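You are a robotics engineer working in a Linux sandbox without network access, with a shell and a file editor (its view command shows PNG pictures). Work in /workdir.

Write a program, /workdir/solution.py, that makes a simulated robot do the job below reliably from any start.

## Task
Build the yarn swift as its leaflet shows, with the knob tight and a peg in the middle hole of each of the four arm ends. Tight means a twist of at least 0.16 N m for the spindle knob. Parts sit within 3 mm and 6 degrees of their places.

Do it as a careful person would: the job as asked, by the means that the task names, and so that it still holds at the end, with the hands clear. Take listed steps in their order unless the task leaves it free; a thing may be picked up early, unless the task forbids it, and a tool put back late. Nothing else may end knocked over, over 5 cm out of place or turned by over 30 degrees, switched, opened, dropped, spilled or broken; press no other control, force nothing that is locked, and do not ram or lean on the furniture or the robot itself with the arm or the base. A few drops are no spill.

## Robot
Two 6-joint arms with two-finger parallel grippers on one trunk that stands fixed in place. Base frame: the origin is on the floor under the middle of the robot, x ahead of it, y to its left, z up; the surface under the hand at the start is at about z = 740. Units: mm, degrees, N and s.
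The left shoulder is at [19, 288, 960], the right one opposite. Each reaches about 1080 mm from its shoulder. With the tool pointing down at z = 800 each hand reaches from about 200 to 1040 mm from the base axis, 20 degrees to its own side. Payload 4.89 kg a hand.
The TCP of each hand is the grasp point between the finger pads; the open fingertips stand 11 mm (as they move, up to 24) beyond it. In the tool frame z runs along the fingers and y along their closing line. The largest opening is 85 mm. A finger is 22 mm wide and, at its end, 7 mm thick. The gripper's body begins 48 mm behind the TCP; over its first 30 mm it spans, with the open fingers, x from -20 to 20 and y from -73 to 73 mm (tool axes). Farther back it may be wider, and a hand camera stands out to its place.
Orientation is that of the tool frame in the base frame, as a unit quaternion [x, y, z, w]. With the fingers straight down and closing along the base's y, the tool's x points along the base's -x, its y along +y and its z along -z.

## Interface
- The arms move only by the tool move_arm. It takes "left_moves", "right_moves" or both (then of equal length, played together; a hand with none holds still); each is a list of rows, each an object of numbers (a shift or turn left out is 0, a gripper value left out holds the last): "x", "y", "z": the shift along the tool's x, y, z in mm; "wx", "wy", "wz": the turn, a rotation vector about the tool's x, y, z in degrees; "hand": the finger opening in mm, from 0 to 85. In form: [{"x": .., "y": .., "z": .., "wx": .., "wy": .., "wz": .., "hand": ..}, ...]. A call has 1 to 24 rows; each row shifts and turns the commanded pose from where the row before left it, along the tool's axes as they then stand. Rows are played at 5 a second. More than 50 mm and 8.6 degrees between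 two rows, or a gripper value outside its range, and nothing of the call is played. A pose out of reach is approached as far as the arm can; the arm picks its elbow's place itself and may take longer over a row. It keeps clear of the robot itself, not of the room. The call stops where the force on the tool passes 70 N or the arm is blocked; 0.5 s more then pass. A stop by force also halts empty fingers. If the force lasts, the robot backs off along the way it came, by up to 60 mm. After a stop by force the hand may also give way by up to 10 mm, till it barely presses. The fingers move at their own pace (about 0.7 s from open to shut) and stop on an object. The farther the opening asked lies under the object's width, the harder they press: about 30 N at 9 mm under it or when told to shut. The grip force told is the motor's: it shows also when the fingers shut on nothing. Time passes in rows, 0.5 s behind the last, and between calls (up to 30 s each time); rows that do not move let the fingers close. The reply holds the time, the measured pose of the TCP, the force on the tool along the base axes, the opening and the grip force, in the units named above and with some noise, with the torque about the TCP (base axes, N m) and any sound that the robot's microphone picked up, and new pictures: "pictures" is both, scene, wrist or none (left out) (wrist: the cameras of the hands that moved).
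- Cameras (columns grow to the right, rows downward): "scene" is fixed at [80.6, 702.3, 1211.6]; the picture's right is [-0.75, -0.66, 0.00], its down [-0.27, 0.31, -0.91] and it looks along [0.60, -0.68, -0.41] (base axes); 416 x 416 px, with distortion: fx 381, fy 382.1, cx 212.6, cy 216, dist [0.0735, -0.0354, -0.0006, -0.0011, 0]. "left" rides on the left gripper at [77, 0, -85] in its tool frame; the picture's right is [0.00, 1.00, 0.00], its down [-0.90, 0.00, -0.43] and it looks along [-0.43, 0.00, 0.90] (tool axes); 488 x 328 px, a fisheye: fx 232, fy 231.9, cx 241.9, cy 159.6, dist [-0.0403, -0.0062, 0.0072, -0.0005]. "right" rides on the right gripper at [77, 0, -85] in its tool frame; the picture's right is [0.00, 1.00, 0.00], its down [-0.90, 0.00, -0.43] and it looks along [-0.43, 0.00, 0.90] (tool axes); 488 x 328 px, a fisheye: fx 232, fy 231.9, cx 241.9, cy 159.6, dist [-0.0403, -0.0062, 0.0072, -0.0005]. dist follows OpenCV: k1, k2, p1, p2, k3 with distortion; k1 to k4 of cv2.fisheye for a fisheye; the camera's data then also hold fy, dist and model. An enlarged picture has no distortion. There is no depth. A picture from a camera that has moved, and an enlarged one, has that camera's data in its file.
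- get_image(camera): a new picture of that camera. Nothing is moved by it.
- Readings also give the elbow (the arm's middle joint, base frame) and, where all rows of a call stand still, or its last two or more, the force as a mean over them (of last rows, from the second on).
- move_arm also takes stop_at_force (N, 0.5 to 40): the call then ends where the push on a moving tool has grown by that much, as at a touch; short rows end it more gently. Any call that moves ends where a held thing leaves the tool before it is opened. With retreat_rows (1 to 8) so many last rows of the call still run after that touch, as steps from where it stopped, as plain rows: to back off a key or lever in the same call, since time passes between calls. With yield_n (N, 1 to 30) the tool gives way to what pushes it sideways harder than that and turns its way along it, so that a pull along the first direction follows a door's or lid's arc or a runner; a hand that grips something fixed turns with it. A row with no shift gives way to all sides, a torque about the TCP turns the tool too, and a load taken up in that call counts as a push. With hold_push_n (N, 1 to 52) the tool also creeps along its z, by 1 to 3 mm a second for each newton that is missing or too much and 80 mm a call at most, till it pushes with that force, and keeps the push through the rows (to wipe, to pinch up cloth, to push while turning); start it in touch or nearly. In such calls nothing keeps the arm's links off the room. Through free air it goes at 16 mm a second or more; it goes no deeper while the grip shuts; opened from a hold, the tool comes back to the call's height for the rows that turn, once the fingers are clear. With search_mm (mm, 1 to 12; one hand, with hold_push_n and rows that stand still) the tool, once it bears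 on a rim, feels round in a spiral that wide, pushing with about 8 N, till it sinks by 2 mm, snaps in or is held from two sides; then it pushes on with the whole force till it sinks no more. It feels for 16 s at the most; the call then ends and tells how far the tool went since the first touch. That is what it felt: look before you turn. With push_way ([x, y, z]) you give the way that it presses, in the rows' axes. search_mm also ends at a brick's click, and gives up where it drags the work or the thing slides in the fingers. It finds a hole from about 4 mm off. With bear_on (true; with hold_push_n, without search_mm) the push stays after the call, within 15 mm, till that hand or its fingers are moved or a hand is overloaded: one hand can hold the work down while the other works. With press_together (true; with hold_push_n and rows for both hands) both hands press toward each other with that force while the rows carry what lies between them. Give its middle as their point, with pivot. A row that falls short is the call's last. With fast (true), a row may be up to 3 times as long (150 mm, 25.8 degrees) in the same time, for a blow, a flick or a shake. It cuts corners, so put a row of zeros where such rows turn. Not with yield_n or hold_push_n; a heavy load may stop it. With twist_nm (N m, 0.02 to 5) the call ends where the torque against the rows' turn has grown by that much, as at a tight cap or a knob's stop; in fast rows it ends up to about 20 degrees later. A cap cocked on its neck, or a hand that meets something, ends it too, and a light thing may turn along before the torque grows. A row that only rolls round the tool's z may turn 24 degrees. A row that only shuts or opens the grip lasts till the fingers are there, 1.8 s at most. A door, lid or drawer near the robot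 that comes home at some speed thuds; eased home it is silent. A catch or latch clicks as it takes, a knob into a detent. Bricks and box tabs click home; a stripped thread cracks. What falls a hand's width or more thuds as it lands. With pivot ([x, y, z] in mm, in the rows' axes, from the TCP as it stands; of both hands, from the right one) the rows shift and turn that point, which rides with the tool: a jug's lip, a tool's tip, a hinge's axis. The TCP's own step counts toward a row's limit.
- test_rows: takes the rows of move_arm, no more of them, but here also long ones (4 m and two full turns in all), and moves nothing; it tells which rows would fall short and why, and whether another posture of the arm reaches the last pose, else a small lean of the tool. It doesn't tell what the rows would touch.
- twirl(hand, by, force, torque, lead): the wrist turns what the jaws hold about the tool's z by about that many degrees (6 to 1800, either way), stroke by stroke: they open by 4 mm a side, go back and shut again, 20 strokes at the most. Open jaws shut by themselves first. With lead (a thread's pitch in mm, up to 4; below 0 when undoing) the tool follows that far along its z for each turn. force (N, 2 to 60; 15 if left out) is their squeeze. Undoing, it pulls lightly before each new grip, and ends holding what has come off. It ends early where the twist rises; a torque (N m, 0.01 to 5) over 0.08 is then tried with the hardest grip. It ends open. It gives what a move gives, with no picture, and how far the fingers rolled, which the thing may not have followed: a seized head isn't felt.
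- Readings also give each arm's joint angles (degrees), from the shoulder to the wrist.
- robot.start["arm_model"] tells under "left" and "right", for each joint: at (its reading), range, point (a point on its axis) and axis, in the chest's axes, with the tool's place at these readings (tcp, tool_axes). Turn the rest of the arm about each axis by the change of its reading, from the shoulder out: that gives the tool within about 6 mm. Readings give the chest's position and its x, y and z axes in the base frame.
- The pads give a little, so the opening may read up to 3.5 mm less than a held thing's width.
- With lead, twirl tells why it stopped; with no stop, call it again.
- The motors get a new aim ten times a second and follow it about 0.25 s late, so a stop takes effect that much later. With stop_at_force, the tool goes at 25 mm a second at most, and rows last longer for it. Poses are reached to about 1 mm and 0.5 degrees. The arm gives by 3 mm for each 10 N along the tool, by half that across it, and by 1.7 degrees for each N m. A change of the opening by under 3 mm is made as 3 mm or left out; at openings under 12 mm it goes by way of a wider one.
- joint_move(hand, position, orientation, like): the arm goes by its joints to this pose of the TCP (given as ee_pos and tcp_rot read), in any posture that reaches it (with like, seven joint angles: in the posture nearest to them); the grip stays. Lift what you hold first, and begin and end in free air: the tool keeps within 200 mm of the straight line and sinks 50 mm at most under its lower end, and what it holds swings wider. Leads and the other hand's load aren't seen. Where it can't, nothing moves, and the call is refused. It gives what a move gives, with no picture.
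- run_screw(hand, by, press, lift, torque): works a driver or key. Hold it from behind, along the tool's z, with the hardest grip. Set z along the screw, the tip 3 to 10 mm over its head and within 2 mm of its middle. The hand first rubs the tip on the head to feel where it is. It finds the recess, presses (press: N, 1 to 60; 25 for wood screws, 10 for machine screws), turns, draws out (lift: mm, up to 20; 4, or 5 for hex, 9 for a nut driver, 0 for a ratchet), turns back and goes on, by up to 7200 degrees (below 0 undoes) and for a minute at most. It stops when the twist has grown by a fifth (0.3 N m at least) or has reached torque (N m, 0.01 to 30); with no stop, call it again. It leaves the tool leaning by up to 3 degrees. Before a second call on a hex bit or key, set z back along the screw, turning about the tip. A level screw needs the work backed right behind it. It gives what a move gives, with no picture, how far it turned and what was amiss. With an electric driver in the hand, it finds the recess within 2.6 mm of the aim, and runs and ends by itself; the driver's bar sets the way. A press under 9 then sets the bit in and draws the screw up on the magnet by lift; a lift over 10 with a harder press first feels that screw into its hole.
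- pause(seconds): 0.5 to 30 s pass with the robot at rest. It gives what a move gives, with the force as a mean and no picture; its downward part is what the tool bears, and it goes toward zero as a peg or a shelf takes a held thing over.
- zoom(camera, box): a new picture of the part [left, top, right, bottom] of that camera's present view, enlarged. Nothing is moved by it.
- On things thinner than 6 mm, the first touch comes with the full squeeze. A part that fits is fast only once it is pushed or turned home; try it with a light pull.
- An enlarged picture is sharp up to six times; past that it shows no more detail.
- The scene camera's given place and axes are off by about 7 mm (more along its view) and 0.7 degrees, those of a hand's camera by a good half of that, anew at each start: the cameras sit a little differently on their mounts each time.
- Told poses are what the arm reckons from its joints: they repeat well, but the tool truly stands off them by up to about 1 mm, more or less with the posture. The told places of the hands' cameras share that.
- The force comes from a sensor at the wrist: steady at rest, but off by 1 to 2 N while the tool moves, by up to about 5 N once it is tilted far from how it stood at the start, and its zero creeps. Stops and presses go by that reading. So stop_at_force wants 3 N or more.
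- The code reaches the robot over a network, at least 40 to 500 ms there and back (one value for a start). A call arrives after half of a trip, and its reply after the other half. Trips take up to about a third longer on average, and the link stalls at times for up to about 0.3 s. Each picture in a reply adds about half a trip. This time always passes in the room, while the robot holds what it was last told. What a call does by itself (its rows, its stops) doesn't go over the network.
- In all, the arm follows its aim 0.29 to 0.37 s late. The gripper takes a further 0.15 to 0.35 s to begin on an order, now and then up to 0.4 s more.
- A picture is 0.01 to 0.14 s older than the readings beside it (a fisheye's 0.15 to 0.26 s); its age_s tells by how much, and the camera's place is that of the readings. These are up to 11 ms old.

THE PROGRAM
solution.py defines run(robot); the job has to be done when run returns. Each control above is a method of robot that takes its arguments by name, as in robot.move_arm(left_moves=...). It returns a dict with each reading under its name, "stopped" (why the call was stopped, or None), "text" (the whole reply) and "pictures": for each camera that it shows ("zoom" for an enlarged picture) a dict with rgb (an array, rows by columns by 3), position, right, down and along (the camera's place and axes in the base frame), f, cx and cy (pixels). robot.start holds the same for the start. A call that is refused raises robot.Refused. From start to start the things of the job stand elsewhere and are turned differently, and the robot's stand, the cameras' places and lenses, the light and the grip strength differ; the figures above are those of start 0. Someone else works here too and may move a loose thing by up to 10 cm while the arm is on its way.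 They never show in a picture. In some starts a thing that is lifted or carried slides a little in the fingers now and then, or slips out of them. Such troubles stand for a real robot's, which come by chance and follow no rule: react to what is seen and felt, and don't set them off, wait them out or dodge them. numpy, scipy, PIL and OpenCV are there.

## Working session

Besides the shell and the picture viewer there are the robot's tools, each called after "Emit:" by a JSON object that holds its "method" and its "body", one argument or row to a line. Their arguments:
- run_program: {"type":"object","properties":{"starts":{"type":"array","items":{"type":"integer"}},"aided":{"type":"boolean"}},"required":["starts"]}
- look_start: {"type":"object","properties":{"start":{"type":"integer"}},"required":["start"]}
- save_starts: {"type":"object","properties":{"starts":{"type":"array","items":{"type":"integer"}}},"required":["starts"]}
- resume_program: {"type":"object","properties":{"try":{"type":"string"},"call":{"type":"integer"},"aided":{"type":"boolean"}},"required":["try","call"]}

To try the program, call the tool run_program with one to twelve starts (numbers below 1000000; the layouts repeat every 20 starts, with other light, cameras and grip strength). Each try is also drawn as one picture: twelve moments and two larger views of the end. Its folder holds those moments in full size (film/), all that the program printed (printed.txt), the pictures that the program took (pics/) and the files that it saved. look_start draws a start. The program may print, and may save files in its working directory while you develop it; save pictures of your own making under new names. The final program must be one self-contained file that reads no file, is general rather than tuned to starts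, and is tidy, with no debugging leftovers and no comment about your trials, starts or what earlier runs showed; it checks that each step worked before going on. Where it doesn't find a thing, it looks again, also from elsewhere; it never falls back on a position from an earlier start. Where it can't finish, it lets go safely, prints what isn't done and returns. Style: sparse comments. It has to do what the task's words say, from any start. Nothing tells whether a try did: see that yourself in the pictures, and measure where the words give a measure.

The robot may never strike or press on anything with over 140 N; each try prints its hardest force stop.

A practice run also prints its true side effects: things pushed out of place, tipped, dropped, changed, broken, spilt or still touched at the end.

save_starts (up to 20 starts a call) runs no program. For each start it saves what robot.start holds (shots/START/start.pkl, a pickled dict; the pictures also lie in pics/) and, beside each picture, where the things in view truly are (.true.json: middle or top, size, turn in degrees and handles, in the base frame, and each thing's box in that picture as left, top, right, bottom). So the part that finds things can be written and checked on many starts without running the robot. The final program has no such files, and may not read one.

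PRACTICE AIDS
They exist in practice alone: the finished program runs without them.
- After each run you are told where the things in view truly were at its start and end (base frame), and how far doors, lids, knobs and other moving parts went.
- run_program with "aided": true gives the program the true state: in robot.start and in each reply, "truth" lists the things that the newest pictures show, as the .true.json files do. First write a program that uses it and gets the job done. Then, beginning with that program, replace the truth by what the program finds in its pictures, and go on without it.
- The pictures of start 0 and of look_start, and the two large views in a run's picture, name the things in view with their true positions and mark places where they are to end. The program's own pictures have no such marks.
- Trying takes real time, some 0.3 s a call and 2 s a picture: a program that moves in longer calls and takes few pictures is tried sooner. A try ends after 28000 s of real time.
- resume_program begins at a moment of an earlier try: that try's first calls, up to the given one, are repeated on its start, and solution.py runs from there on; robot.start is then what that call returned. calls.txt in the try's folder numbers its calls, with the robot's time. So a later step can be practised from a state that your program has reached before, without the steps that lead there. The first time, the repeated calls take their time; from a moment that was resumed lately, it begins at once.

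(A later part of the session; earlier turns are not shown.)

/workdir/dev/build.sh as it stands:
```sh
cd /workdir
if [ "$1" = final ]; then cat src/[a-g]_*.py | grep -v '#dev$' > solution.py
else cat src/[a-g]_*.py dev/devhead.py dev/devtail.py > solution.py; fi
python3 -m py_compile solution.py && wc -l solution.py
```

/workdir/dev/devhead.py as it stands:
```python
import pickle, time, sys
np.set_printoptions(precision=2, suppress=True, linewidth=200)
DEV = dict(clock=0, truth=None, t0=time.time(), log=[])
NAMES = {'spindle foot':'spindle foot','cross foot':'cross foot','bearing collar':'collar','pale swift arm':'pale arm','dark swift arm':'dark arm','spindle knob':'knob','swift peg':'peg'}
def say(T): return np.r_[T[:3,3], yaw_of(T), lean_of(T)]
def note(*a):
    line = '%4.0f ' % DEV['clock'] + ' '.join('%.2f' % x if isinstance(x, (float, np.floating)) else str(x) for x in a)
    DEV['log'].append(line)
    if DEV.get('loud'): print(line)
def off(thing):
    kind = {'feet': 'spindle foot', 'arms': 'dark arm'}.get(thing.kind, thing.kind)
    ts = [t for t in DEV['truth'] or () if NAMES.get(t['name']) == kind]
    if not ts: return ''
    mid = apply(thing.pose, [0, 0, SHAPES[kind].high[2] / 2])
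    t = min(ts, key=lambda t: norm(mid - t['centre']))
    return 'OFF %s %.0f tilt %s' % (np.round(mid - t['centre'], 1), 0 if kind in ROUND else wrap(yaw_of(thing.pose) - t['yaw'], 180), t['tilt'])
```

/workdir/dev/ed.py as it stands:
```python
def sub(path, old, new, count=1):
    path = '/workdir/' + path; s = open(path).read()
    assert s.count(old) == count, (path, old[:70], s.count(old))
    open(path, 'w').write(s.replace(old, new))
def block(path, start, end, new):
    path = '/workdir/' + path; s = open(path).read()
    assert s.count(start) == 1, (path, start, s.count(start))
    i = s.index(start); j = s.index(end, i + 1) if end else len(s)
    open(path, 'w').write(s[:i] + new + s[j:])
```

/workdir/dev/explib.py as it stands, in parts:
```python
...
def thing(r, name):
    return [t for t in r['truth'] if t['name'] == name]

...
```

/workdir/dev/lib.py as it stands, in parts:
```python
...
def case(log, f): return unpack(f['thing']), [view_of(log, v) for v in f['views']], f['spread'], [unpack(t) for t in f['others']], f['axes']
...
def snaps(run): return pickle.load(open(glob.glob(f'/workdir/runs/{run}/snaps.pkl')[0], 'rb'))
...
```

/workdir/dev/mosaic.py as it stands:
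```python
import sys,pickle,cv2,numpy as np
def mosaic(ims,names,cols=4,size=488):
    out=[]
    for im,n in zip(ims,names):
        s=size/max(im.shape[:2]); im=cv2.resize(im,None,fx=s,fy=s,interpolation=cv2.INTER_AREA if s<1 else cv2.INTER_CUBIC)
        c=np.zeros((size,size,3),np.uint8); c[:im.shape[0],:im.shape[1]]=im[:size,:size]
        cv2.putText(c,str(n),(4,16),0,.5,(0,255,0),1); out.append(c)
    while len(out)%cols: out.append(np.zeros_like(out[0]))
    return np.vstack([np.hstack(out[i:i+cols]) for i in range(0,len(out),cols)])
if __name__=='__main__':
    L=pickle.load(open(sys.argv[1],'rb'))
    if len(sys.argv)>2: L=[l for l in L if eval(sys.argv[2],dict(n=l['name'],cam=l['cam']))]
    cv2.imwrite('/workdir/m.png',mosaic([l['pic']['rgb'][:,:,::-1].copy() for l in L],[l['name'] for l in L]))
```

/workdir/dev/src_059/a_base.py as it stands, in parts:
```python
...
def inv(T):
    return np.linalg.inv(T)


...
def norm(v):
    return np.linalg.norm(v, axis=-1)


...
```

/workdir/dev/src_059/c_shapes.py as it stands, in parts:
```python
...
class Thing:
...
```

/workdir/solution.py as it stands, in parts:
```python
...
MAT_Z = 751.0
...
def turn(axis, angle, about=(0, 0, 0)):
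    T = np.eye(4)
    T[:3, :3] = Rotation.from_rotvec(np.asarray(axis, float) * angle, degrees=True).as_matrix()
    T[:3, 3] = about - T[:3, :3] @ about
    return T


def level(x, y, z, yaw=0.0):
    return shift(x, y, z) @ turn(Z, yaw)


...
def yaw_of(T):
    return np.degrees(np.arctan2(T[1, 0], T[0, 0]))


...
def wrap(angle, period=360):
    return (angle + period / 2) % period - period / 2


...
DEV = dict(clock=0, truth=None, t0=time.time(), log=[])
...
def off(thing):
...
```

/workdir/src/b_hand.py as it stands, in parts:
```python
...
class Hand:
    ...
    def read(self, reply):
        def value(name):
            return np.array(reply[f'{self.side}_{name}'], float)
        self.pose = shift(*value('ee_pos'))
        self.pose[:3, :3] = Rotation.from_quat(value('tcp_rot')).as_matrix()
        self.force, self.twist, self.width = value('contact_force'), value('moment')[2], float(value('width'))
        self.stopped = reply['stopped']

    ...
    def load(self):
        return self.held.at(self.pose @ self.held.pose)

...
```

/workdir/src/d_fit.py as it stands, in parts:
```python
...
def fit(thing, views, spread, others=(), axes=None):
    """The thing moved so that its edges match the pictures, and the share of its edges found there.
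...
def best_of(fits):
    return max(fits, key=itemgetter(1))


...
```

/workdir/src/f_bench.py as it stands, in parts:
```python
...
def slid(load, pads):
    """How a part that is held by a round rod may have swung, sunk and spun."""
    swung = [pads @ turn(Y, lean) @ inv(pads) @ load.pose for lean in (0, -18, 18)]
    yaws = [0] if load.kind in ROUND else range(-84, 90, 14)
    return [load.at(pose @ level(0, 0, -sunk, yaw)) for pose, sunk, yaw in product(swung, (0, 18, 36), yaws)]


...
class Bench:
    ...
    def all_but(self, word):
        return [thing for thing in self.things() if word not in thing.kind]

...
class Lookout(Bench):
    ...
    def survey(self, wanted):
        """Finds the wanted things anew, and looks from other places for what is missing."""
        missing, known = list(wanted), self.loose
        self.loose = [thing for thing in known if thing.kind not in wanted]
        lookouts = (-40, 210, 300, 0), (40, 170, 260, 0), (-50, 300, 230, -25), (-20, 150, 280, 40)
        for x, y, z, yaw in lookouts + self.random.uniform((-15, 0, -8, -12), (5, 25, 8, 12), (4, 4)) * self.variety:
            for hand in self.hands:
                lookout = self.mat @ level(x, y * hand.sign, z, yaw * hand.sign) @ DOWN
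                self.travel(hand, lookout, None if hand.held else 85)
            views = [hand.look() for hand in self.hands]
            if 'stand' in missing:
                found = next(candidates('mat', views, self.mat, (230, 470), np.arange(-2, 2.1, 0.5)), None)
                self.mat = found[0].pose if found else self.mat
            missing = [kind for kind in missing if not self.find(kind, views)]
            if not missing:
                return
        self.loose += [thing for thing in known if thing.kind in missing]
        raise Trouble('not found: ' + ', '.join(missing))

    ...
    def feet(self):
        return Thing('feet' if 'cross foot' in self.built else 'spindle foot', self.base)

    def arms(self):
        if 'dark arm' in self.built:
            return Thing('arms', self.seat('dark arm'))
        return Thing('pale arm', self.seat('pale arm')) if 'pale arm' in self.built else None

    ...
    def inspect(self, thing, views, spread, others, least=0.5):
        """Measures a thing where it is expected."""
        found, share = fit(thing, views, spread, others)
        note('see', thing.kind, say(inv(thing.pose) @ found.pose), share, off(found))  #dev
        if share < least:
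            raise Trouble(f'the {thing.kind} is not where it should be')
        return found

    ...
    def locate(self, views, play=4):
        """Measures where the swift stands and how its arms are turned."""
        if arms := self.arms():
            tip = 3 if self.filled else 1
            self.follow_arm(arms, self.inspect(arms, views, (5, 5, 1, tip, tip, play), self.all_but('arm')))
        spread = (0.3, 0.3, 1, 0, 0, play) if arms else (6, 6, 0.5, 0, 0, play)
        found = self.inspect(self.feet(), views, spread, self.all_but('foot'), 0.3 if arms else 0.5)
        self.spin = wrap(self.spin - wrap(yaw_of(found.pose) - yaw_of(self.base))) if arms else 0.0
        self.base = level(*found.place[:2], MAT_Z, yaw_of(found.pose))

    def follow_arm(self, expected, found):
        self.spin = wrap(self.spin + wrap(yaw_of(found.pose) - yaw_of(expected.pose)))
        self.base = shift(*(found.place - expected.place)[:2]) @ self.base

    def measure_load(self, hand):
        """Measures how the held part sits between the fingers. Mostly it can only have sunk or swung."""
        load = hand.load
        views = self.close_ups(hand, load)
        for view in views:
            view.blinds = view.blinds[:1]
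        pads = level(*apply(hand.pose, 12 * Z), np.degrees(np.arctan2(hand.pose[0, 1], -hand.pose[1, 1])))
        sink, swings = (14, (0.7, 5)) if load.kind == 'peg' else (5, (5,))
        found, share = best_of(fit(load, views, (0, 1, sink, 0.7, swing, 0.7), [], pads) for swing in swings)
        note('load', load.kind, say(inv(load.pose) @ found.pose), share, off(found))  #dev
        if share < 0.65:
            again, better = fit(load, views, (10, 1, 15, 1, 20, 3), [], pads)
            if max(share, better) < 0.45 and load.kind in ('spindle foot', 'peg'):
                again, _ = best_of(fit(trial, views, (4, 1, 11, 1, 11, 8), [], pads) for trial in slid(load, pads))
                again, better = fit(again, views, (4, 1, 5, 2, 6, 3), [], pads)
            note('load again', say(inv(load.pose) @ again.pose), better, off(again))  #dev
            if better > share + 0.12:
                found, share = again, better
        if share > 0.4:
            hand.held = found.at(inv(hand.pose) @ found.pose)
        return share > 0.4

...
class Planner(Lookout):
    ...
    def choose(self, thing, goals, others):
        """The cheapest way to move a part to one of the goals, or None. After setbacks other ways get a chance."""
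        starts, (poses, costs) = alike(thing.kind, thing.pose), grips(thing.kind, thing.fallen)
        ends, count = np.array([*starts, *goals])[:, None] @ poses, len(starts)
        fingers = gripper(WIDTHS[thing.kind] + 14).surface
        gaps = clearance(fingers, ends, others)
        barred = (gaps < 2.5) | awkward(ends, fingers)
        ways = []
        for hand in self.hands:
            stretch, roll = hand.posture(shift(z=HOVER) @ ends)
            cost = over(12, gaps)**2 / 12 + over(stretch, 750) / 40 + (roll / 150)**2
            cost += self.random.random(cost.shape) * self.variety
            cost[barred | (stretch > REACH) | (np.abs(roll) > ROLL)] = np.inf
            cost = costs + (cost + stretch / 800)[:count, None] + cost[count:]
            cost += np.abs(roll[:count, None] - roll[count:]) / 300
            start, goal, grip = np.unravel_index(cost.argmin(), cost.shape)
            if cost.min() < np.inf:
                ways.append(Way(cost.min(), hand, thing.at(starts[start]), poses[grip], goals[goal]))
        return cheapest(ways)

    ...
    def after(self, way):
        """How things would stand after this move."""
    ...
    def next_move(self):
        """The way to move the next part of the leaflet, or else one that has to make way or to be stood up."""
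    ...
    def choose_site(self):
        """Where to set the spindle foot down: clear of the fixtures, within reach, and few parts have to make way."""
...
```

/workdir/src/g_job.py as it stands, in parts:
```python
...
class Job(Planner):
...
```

View /workdir/m.png

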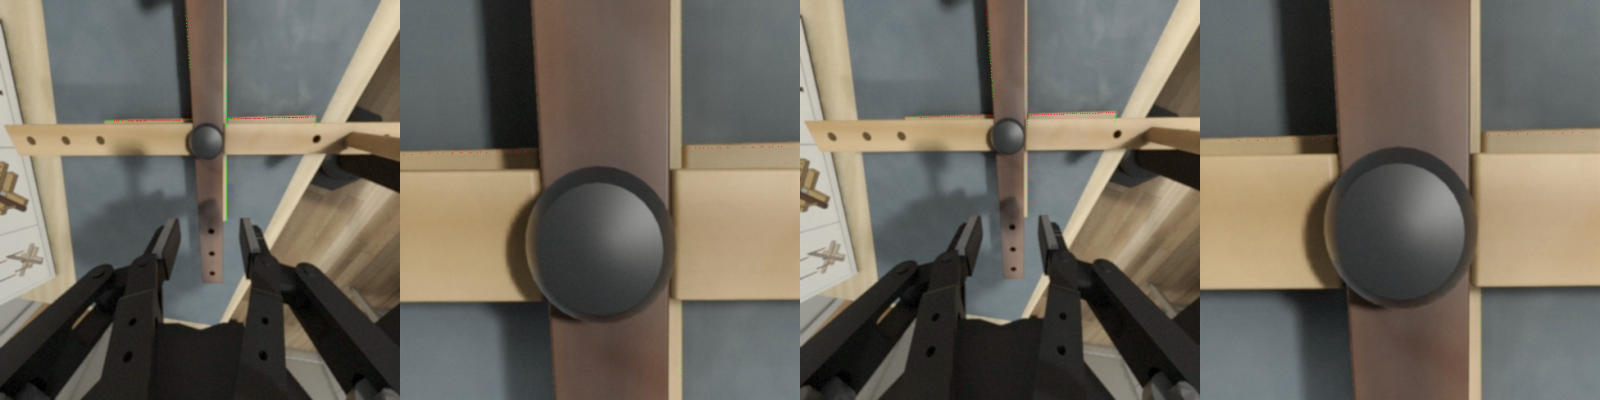

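View /workdir/runs/062_start151/film.png

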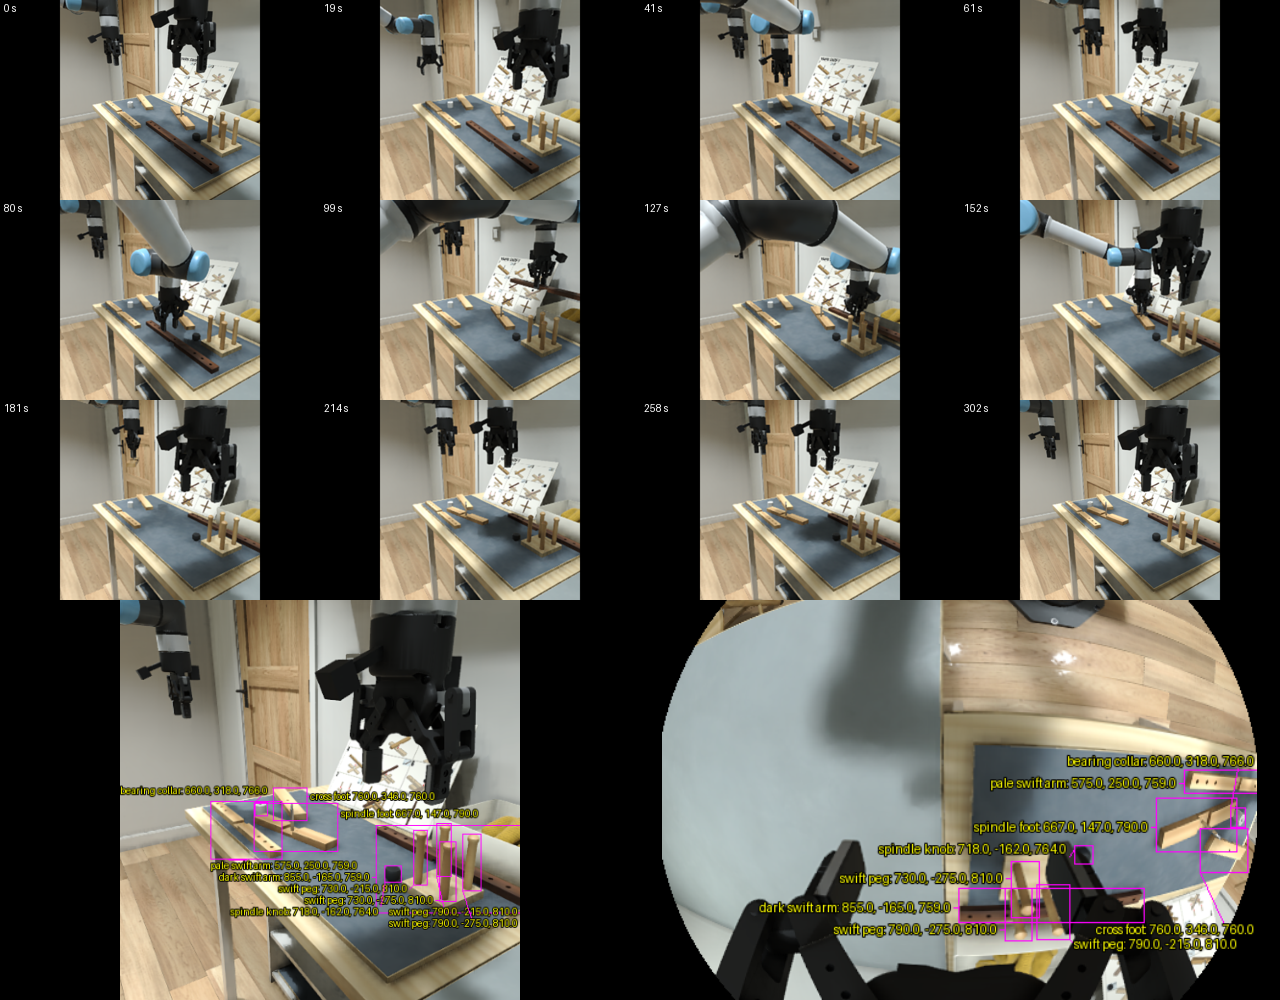

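```bash
cd /workdir && cat dev/plansim.py | head -70; cat > /tmp/t.py <<'E'
exec(open('/workdir/dev/lib.py').read())
import time
def job_of(s):
    job = Job.__new__(Job); job.__dict__.update(s['job']); job.loose = [Thing(k, T) for k, T, _ in job.loose]
    job.random, job.variety, job.stuck, job.tight = np.random.default_rng(0), 0, [], False
    job.hands = []
    for side, (mount, held, aim, camera) in zip(('left', 'right'), s['hands']):
        h = Hand.__new__(Hand); h.side, h.sign, h.held, h.aim, h.pose, h.width = side, 1 if side == 'left' else -1, held and Thing(*held[:2]), aim, aim, 85.; job.hands.append(h)
    return job
if __name__ == '__main__':
    job = job_of([s for s in snaps('062_start151') if s['call'] == 150][0])
    for t in job.loose: print(t.kind, say(inv(job.mat) @ t.pose))
    old = Job.rehearse
    def rehearse(self, limit=80):
        trial, total, out = self, 0, []
        while len(trial.built) < 6 and total < limit:
            way = trial.next_move()
            if way is None: out.append('NONE at %d' % len(trial.built)); total = np.inf; break
            out.append('%s%s %.0f' % (way.thing.kind, '*' * int(norm((way.goal - self.base)[:2, 3]) > 1), way.cost))
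            trial, total = trial.after(way), total + way.cost + 2
        print(say(inv(self.mat) @ self.base)[[0, 1, 3]], 'limit %.0f' % limit, out)
        return total if total < limit else np.inf
    Job.rehearse = rehearse
    t0 = time.time()
    try: job.choose_site()
    except Trouble as e: print(e, time.time() - t0)
E
cp /tmp/t.py dev/replan.py; timeout 500 python3 /tmp/t.py
```

```text
exec(open('/workdir/dev/lib.py').read())
class Fake:
    def __init__(s, st): s.start = st
def layouts():
    import re
    txt = open('/workdir/layouts.txt').read().split('\n')
    for s in range(20):
        items = re.findall(r'\| ([a-z ]+) (-?\d+),(-?\d+) y(-?\d+)', txt[2*s+1])
        yield s, [(n, float(x), float(y), float(a)) for n, x, y, a in items]
def bench(s, items):
    b = Job(Fake(pickle.load(open(f'/workdir/shots/{s}/start.pkl','rb'))))
    pegs = []
    for n, x, y, a in items:
        k = {'bearing collar':'collar','spindle knob':'knob'}.get(n, n)
        if k == 'board': b.mat = level(x, y, 751, wrap(a+90))
        elif k == 'peg': pegs.append((x, y)); b.loose.append(Thing('peg', shift(x, y, 753)))
        elif k in SEATS: b.loose.append(Thing(k, level(x, y, 751, a)))
    b.loose.append(Thing('stand', level(*np.mean(pegs, 0), 751, yaw_of(b.mat))))
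    for h in b.hands:
        def move(*goals, h=h, opening=None, **k):
            h.pose = h.aim = goals[-1]; h.width = opening or h.width; return True
        h.move = move; h.grip = lambda w, h=h: setattr(h, 'width', w)
        h.move(b.mat @ level(-40, 210*h.sign, 300) @ DOWN)
    return b
def carry(b, w, lift):
    h, k = w.hand, w.thing.kind
    b.give_way_to(h); b.travel(h, shift(z=HOVER) @ w.thing.pose @ w.grip, WIDTHS[k] + 14)
    h.move(shift(z=20) @ w.thing.pose @ w.grip); h.width = WIDTHS[k]; h.held = Thing(k, inv(w.grip)); b.take_off(w.thing)
    b.travel(h, shift(z=lift) @ w.goal @ w.grip); h.held = None; h.move(shift(z=70) @ w.goal @ w.grip, opening=WIDTHS[k] + 14)
def simulate(b):
    DEV['loud'] = False; DEV['log'].clear()
    t0 = time.time(); b.base = b.choose_site(); out = ['site %s %.1fs' % (say(inv(b.mat) @ b.base)[[0,1,3]].round(), time.time()-t0)]
    while len(b.built) < 6:
        w = b.next_move()
        if w is None: raise Trouble('no way')
        k = w.thing.kind
        out.append('%s:%s%.0f' % (k[:2], w.hand.side[0], w.cost))
        if norm((w.goal-b.base)[:2,3]) > 1:
            carry(b, w, 20); b.loose.append(Thing(k, w.goal)); out[-1] = 'PARK ' + out[-1]
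        else:
            carry(b, w, TIP - SEATS[k][2,3] + 14 if b.built else 20); b.built.append(k)
    b.base = shift(*(b.turning_site(w.hand) - b.base[:3,3])) @ b.base
    t0 = time.time()
    while len(b.filled) < 4:
        way, spin = b.next_peg()
        if way is None: raise Trouble('no peg way')
        if spin == b.spin:
            e = min(b.empty(), key=lambda end: norm((b.hole(end) - way.goal)[:3, 3])); carry(b, way, 30); b.filled.append(e); out.append('p%d' % e)
        else:
            b.spin = spin; out.append('spin%d%s' % (b.spin, '' if b.turns_freely() else '!'))
            if len(out) > 30: raise Trouble('loop')
    return ' '.join(out) + ' %.1fs ' % (time.time() - t0) + ' '.join(l[5:24] for l in DEV['log'] if 'travel' in l)
if __name__ == '__main__':
    for s, items in layouts():
        try: print(s, simulate(bench(s, items)))
        except Trouble as e: print(s, '!!', e)
stand [  89.89 -301.39    0.      0.6     0.  ]
cross foot [ 84.69 289.25  -0.    76.48   0.  ]
dark arm [ 183.66 -220.77    0.     90.69    0.  ]
pale arm [-99.01 191.17   0.    90.64   0.  ]
collar [-14.49 260.47   0.    -0.     0.  ]
knob [  46.63 -218.83   -0.     -0.      0.  ]
peg [  59.58 -271.71    2.      0.6     0.  ]
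peg [  60.21 -331.71    2.      0.6     0.  ]
peg [ 119.58 -271.08    2.      0.6     0.  ]
peg [ 120.2  -331.08    2.      0.6     0.  ]
spindle foot [ -6.02  89.08  -0.   -75.07   0.  ]
[-30. -90.  70.] limit 50 ['spindle foot 1', 'cross foot 2', 'collar 1', 'pale arm 1', 'NONE at 4']
[-25. -80.  85.] limit 50 ['spindle foot 1', 'cross foot 2', 'collar 1', 'pale arm 1', 'NONE at 4']
[35. 40. 45.] limit 49 ['spindle foot 1', 'cross foot 2', 'collar 1', 'pale arm 1', 'NONE at 4']
[ 35. -20.  45.] limit 49 ['spindle foot 1', 'cross foot 2', 'collar 1', 'pale arm 1', 'NONE at 4']
[  0. -80.  75.] limit 49 ['spindle foot 1', 'cross foot 2', 'collar 1', 'pale arm 1', 'NONE at 4']
[-15. -50.  90.] limit 49 ['spindle foot 1', 'cross foot 2', 'collar 1', 'pale arm 1', 'NONE at 4']
[ 20.   0. 120.] limit 49 ['spindle foot 1', 'cross foot 2', 'collar 1', 'pale arm 1', 'NONE at 4']
[20.  0. 30.] limit 49 ['spindle foot 1', 'cross foot 2', 'collar 1', 'pale arm 1', 'NONE at 4']
[ 35. -60.  40.] limit 49 ['spindle foot 1', 'cross foot 2', 'collar 1', 'pale arm 1', 'NONE at 4']
[ -15. -110.   65.] limit 49 ['spindle foot 1', 'cross foot 2', 'collar 1', 'pale arm 1', 'NONE at 4']
[ -30. -120.   90.] limit 49 ['spindle foot 1', 'cross foot 2', 'collar 1', 'pale arm 1', 'NONE at 4']
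[ 20. -40.  35.] limit 49 ['spindle foot 1', 'cross foot 2', 'collar 1', 'pale arm 1', 'NONE at 4']
[ 20. -40. 125.] limit 48 ['spindle foot 1', 'cross foot 2', 'collar 1', 'pale arm 1', 'NONE at 4']
[-30. -90. 155.] limit 48 ['spindle foot 1', 'cross foot 2', 'collar 1', 'pale arm 1', 'NONE at 4']
[  5. -20.  25.] limit 48 ['spindle foot 1', 'cross foot 2', 'collar 1', 'pale arm 1', 'NONE at 4']
[  5. -20. 115.] limit 48 ['spindle foot 1', 'cross foot 2', 'collar 1', 'pale arm 1', 'NONE at 4']
[  25. -100.   45.] limit 48 ['spindle foot 1', 'cross foot 2', 'collar 1', 'pale arm 1', 'NONE at 4']
[45. 80. 45.] limit 48 ['spindle foot 1', 'cross foot 2', 'collar 1', 'pale arm 1', 'NONE at 4']
[ 25.  30. 125.] limit 47 ['spindle foot 1', 'cross foot 2', 'collar 1', 'pale arm 1', 'NONE at 4']
[ -30. -150.   70.] limit 45 ['spindle foot 1', 'knob* 4', 'cross foot 2', 'collar 1', 'pale arm 1', 'NONE at 4']
[-30. -80.  55.] limit 45 ['spindle foot 1', 'pale arm* 1', 'cross foot 2', 'collar 1', 'pale arm 1', 'NONE at 4']
[-30. -80. 175.] limit 45 ['spindle foot 1', 'cross foot 2', 'collar 1', 'NONE at 3']
[-30. -60. 140.] limit 45 ['pale arm* 2', 'spindle foot 1', 'cross foot 2', 'collar 1', 'pale arm 1', 'NONE at 4']
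[-30. -50.  65.] limit 45 ['pale arm* 2', 'spindle foot 1', 'cross foot 2', 'collar 1', 'pale arm 1', 'NONE at 4']
[-30. -40.  45.] limit 45 ['pale arm* 2', 'spindle foot 1', 'cross foot 2', 'collar 1', 'pale arm 2', 'NONE at 4']
[-30. -30.  80.] limit 45 ['pale arm* 2', 'spindle foot 1', 'cross foot 2', 'collar 1', 'pale arm 1', 'NONE at 4']
[-30. -20. 130.] limit 45 ['pale arm* 2', 'spindle foot 1', 'cross foot 2', 'collar 1', 'pale arm 2', 'NONE at 4']
[-30. -10.  55.] limit 45 ['pale arm* 2', 'spindle foot 1', 'cross foot 2', 'collar 1', 'pale arm 2', 'NONE at 4']
[-30. -10.  95.] limit 45 ['pale arm* 1', 'spindle foot 1', 'cross foot 2', 'collar 1', 'pale arm 1', 'NONE at 4']
[-30. -10. 145.] limit 45 ['pale arm* 2', 'spindle foot 1', 'cross foot 2', 'collar 1', 'pale arm 2', 'NONE at 4']
no room for the swift on the mat 6.3924560546875
```

```bash
cd /workdir && grep -v "awry\|lands\|arrive\|spot\|sees" runs/062_start169/notes.txt | cut -c1-140 | awk '/false alarm with the dark/{f=1} f{print} /false alarm with the cross/{exit}'; echo == 154; awk '/TROUBLE false alarm with the cross/{f=1} f&&/(spot|see) collar/{print} /TROUBLE the collar/{exit}' runs/062_start154/notes.txt | cut -c1-140; echo == 157;  awk '/TROUBLE false alarm with the spindle/{f=1} f&&/spot stand|sees peg/{printf "%s; ", $0} /TROUBLE not found/{exit}' runs/062_start157/notes.txt
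```

```text
  99 TROUBLE false alarm with the dark arm
  99 -- recover  call 63
 132 load dark arm [  2.03   0.03 -10.59   0.04   6.32] 0.77 OFF [-0.5 -1.7 -2.3] 0 tilt 6
 137 put dark arm [ 0.26  0.42 -1.91 -0.03  0.59] [-0.3 -0.3  1. ]
 141 see dark arm [-1.16  0.05 -0.   -0.17  0.  ] 0.94 OFF [-0.4 -0.7 -0. ] -0 tilt 0
 141 site [ 15. -10.   0. 130.   0.] 22.24
 141 -- pick spindle foot call 92
 147 see spindle foot [  2.15 -10.08   0.    -1.1    0.  ] 0.10 OFF [  9.4 -71.6  -0. ] -0 tilt 0
 147 TROUBLE the spindle foot is not where it should be
 147 -- recover  call 96
 152 travel left 10.51 954.82 2
 157 site [ 15. -10.   0. 130.   0.] 21.02
 157 -- pick spindle foot call 120
 178 see spindle foot [ 0.25  0.14  0.   -0.    0.  ] 0.84 OFF [-0.5  0.  -0. ] -0 tilt 0
 182 see spindle foot [ 0.14 -0.07 -0.    0.08  0.  ] 0.83 OFF [-0.6 -0.1 -0. ] -0 tilt 0
 188 gripped spindle foot left 8.10 [-1.1 -0.6  0.6]
 193 load spindle foot [0.13 0.14 0.1  0.09 0.47] 0.73 OFF [-0.3 -1.2 -0.6] 0 tilt 1
 193 TROUBLE false alarm with the spindle foot
 193 -- recover  call 134
 221 load spindle foot [ 0.25 -0.15 -0.31  0.08  0.06] 0.76 OFF [-0.3 -0.9 -0.6] -0 tilt 1
 226 put spindle foot [-1.19 -0.03 -0.41 -0.15  0.58] [-0.3  0.5  0.5]
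 230 see spindle foot [ 0.11  0.31 -0.   -0.32  0.  ] 0.86 OFF [ 0.1 -0.4 -0. ] -0 tilt 0
 230 site [ 25.  10.   0. 130.   0.] 20.78
 230 -- pick spindle foot call 165
 234 see spindle foot [-0.39 -0.28 -0.    0.04  0.  ] 0.88 OFF [-0.1  0.  -0. ] -0 tilt 0
 238 see spindle foot [ 0.23  0.13 -0.    0.01  0.  ] 0.91 OFF [-0.  -0.2 -0. ] -0 tilt 0
 243 gripped spindle foot left 8.10 [0.  0.5 0.1]
 247 load spindle foot [-0.43 -1.8  -3.24  0.    2.62] 0.19 OFF [ 1.6 -0.1 29.3] 4 tilt 1
 247 load again [ -2.96  -5.13 -21.2   -3.84   1.53] 0.51 OFF [-5.4 -0.3 11.4] 0 tilt 1
 249 put spindle foot [-2.23 -4.28 11.96 -3.02  1.04] [ 0.5 -0.4 -0.6]
 249 TROUBLE something is in the way of the spindle foot
 249 -- recover  call 178
 276 load spindle foot [ 1.01  0.42 -0.04 -0.05  0.83] 0.66 OFF [-3.9 -2.3 11.2] 0 tilt 1
 279 put spindle foot [ 0.47  0.2  12.12 -0.24  0.22] [-0.7 -0.2  0.7]
 279 TROUBLE something is in the way of the spindle foot
 279 -- recover  call 204
 306 load spindle foot [ 1.24  1.84 -2.25  0.13  2.12] 0.58 OFF [-3.8  1.6  9. ] -1 tilt 1
 306 load again [  1.68   3.4  -11.62   0.57   1.81] 0.76 OFF [ 0.2  0.  -0.3] -0 tilt 1
 310 put spindle foot [-0.16  0.65 -0.06  0.09  0.03] [-0.3  0.   0.3]
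 314 see spindle foot [-0.53 -0.64 -0.    0.05  0.  ] 0.92 OFF [-0.2  0.3 -0. ] 0 tilt 0
 314 site [ 20. -20.   0. 140.   0.] 23.68
 314 -- pick spindle foot call 235
 318 see spindle foot [ 0.3  -0.3  -0.   -0.02  0.  ] 0.84 OFF [-0.5 -0.  -0. ] 0 tilt 0
 322 see spindle foot [ 0.1  -0.08 -0.    0.03  0.  ] 0.93 OFF [-0.5 -0.1 -0. ] 0 tilt 0
 327 gripped spindle foot left 8.10 [ 0.  -0.1 -0.1]
 332 load spindle foot [ 0.18  0.45 -0.07  0.05  0.8 ] 0.63 OFF [ 0.1 -0.8 -0.3] 0 tilt 0
 332 load again [ 0.18  0.28 -0.33  0.08  0.22] 0.63 OFF [ 0.5 -0.5 -0.5] 0 tilt 0
 337 put spindle foot [-0.21  0.39  0.03  0.08  0.51] [-0.4 -0.1  0.3]
 340 see spindle foot [ 0.02 -0.49 -0.    0.03  0.  ] 0.79 OFF [-0.6 -0.3 -0. ] 0 tilt 0
 340 -- pick cross foot call 253
 344 see cross foot [0.02 2.53 0.   0.16 0.  ] 1.00 OFF [-0.1 -0.1  0. ] 0 tilt 0
 348 see cross foot [-0.13  0.12 -0.    0.05  0.  ] 0.97 OFF [-0.2 -0.  -0. ] 1 tilt 0
 353 gripped cross foot left 40.00 [-0.1  0.   0. ]
 355 -- stack  call 262
 363 see spindle foot [-0.15  0.18 -0.19  0.04  0.  ] 0.79 OFF [-0.6 -0.1 -0.2] 0 tilt 0
 363 load cross foot [-0.08 -0.43 -0.58 -0.17  0.25] 0.67 OFF [-0.6  0.2 -1. ] 0 tilt 1
 363 TROUBLE false alarm with the cross foot
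== 154
 251 spot collar right [738.66 323.55 751.     0.5    0.  ] 0.87 OFF [-1.3  1.5  0. ] 0 tilt 0
 325 see collar [ 1.01 -2.23  0.   -0.    0.  ] 1.00 OFF [-0.3 -0.7  0. ] 0 tilt 0
 328 see collar [ 0.09  0.29  0.   -0.    0.  ] 0.00 OFF [-58.2 -17.4   0. ] 0 tilt 0
== 157
  93 spot stand left [ 705.31 -292.83  751.      3.56    0.  ] 0.37 ;   93 spot stand left [ 739.57 -384.41  751.     22.09    0.  ] 0.24 ;   93 spot stand left [ 721.68 -341.48  751.     20.55    0.  ] 0.20 ;  101 spot stand right [ 701.65 -296.97  751.      0.15    0.  ] 0.57 ;  101 sees peg 0.95;  101 sees peg 0.96;  101 sees peg 0.69;  101 sees peg 0.36;  112 sees peg 0.72;  112 sees peg 0.00;  112 sees peg 0.50;  112 sees peg 0.88;  122 sees peg 0.90;  122 sees peg 0.86;  122 sees peg 0.63;  122 sees peg 0.25; 
```

```bash
cd /workdir && python3 - <<'E'
exec(open('/workdir/dev/lib.py').read())
for s in snaps('062_start151'): print(s['name'], s['call'], say(s['job']['mat']))
E
cat > /tmp/e.py <<'E'
exec(open('/workdir/dev/ed.py').read())
B, F, G, D = 'src/b_hand.py', 'src/f_bench.py', 'src/g_job.py', 'src/d_fit.py'
sub(F, "            if 'stand' in missing:\n", "            if self.base is None:\n")
block(F, "        if arms := self.arms():\n            tip = 3", "    def follow_arm", '''        if not (arms := self.arms()):
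            found = self.inspect(self.feet(), views, (6, 6, 0.5, 0, 0, play), self.all_but('foot'))
            self.base = level(*found.place[:2], MAT_Z, yaw_of(found.pose))
            return
        tip = 3 if self.filled else 1
        self.follow_arm(arms, self.inspect(arms, views, (5, 5, 1, tip, tip, play), self.all_but('arm')))
        try:
            found = self.inspect(self.feet(), views, (1.5, 1.5, 1, 0, 0, play), self.all_but('foot'), 0.3)
        except Trouble:
            # the arms may hide them; what was seen from elsewhere then has to do
            if not self.variety:
                raise
        else:
            change = yaw_of(inv(self.base) @ found.pose)
            self.base, self.spin = self.base @ turn(Z, change), wrap(self.spin - change)

''')
sub(F, "barred = (gaps < 2.5) |", "barred = (gaps < 2.5 - 0.7 * self.variety) |")
sub(F, '''            if max(share, better) < 0.45 and load.kind in ('spindle foot', 'peg'):
                again, _ = best_of(fit(trial, views, (4, 1, 11, 1, 11, 8), [], pads) for trial in slid(load, pads))
                again, better = fit(again, views, (4, 1, 5, 2, 6, 3), [], pads)
''', '''            if share < 0.45 and better < 0.7 and load.kind in ('spindle foot', 'peg'):
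                rough, _ = best_of(fit(trial, views, (4, 1, 11, 1, 11, 8), [], pads) for trial in slid(load, pads))
                again, better = best_of([(again, better), fit(rough, views, (4, 1, 5, 2, 6, 3), [], pads)])
''')
E
python3 /tmp/e.py; sh dev/build.sh final; python3 dev/undef.py; awk 'length>120' solution.py
cat > /tmp/t.py <<'E'
exec(open('/workdir/dev/lib.py').read())
log = load('062_start167')
fs = [f for f in log['fits'] if f['thing'][0] == 'feet' and f['clock'] > 900 and f['spread'][0] == .3]
for f in fs:
    th, vs, sp, o, ax = case(log, f)
    r, s = fit(th, vs, (1.5, 1.5, 1, 0, 0, 8), o, ax); print(f['share'], s, say(inv(th.pose) @ r.pose))
log = load('062_start169')
f = [f for f in log['fits'] if abs(f['clock'] - 247) < 1][0]
DEV['truth'] = f['truth']
ld, vs, sp, o, pads = case(log, f)
rough, _ = best_of(fit(trial, vs, (4, 1, 11, 1, 11, 8), [], pads) for trial in slid(ld, pads))
r, s = fit(rough, vs, (4, 1, 5, 2, 6, 3), [], pads); print(s, off(r))
E
timeout 500 python3 /tmp/t.py
```

```text
pick 49 [712.01  56.96 751.    -0.     0.  ]
recover 64 [712.01  56.96 751.    -0.     0.  ]
pick 105 [711.02  58.96 751.    -0.     0.  ]
recover 119 [711.02  58.96 751.    -0.     0.  ]
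recover 150 [673.02  56.96 751.    -0.5    0.  ]
recover 189 [671.    54.97 751.     0.5    0.  ]
recover 216 [671.96  58.98 751.    -0.5    0.  ]
recover 243 [669.95  57.   751.    -0.     0.  ]
1648 solution.py
undefined set()
attrs set()
unused {None, '__init__', 'run', '_'}
0.15263157894736845 0.96 [ 0.07  0.9  -0.02 -0.26  0.  ]
0.15263157894736842 0.9333333333333333 [ 0.12  0.92 -0.03 -0.3   0.  ]
0.15263157894736842 0.9545454545454546 [ 0.08  0.93 -0.02 -0.33  0.  ]
0.15263157894736842 0.9090909090909091 [ 0.16  0.89 -0.03 -0.36  0.  ]
0.20526315789473681 0.926829268292683 [ 0.12  0.96 -0.02 -0.34  0.  ]
0.7868852459016393 OFF [-0.3  0.  -0.9] 0 tilt 1
```

```bash
cd /workdir && cat > /tmp/t.py <<'E'
exec(open('/workdir/dev/lib.py').read())
out = []
for p in sorted(glob.glob('/workdir/runs/0[3-6]*/snaps.pkl')):
    try: s = pickle.load(open(p, 'rb'))[0]
    except Exception: continue
    if s['job']['built']: continue
    st = [T for k, T, _ in s['job']['loose'] if k == 'stand']
    if st: out.append(say(inv(s['job']['mat']) @ st[0])[[0, 1, 3]]); 
    if st and abs(out[-1][0] - 50) > 8: print(p, out[-1])
out = np.array(out); out[:, 2] = wrap(out[:, 2], 90)
print(len(out), out.mean(0), out.std(0), out.min(0), out.max(0))
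E
timeout 500 python3 /tmp/t.py; cat dev/sabotage.py | head -3; grep -l "SALT" runs/*/solution.py | tail -1 | xargs grep -n "SALT *=\|DROPS *=\|LATE *=" 
```

```text
67 [  52.11 -304.13    0.08] [2.64 1.35 0.44] [  45.99 -306.77   -1.58] [  56.62 -300.54    0.98]


# test rig: lets chosen parts go shortly after they were lifted
1682:SALT, LATE = 1, 6
```

```bash
cd /workdir && grep -l "SALT" runs/*/solution.py | tail -1 | xargs tail -4; sh dev/build.sh; cat dev/sabotage.py >> solution.py; cat >> solution.py <<'E'
SALT, LATE = 7, 6
def DROPS(rnd): return list(rnd.choice(['spindle foot', 'cross foot', 'collar', 'pale arm', 'dark arm', 'knob', 'peg'], 3, replace=False))
E
python3 -m py_compile solution.py
```

```text
    return _send(self, rows, **options)
Hand.send, Job.pick = send, pick
SALT, LATE = 1, 6
def DROPS(rnd): return [['spindle foot', 'cross foot', 'pale arm', 'dark arm'][rnd.integers(4)], 'collar', 'knob', 'peg']
1747 solution.py
```

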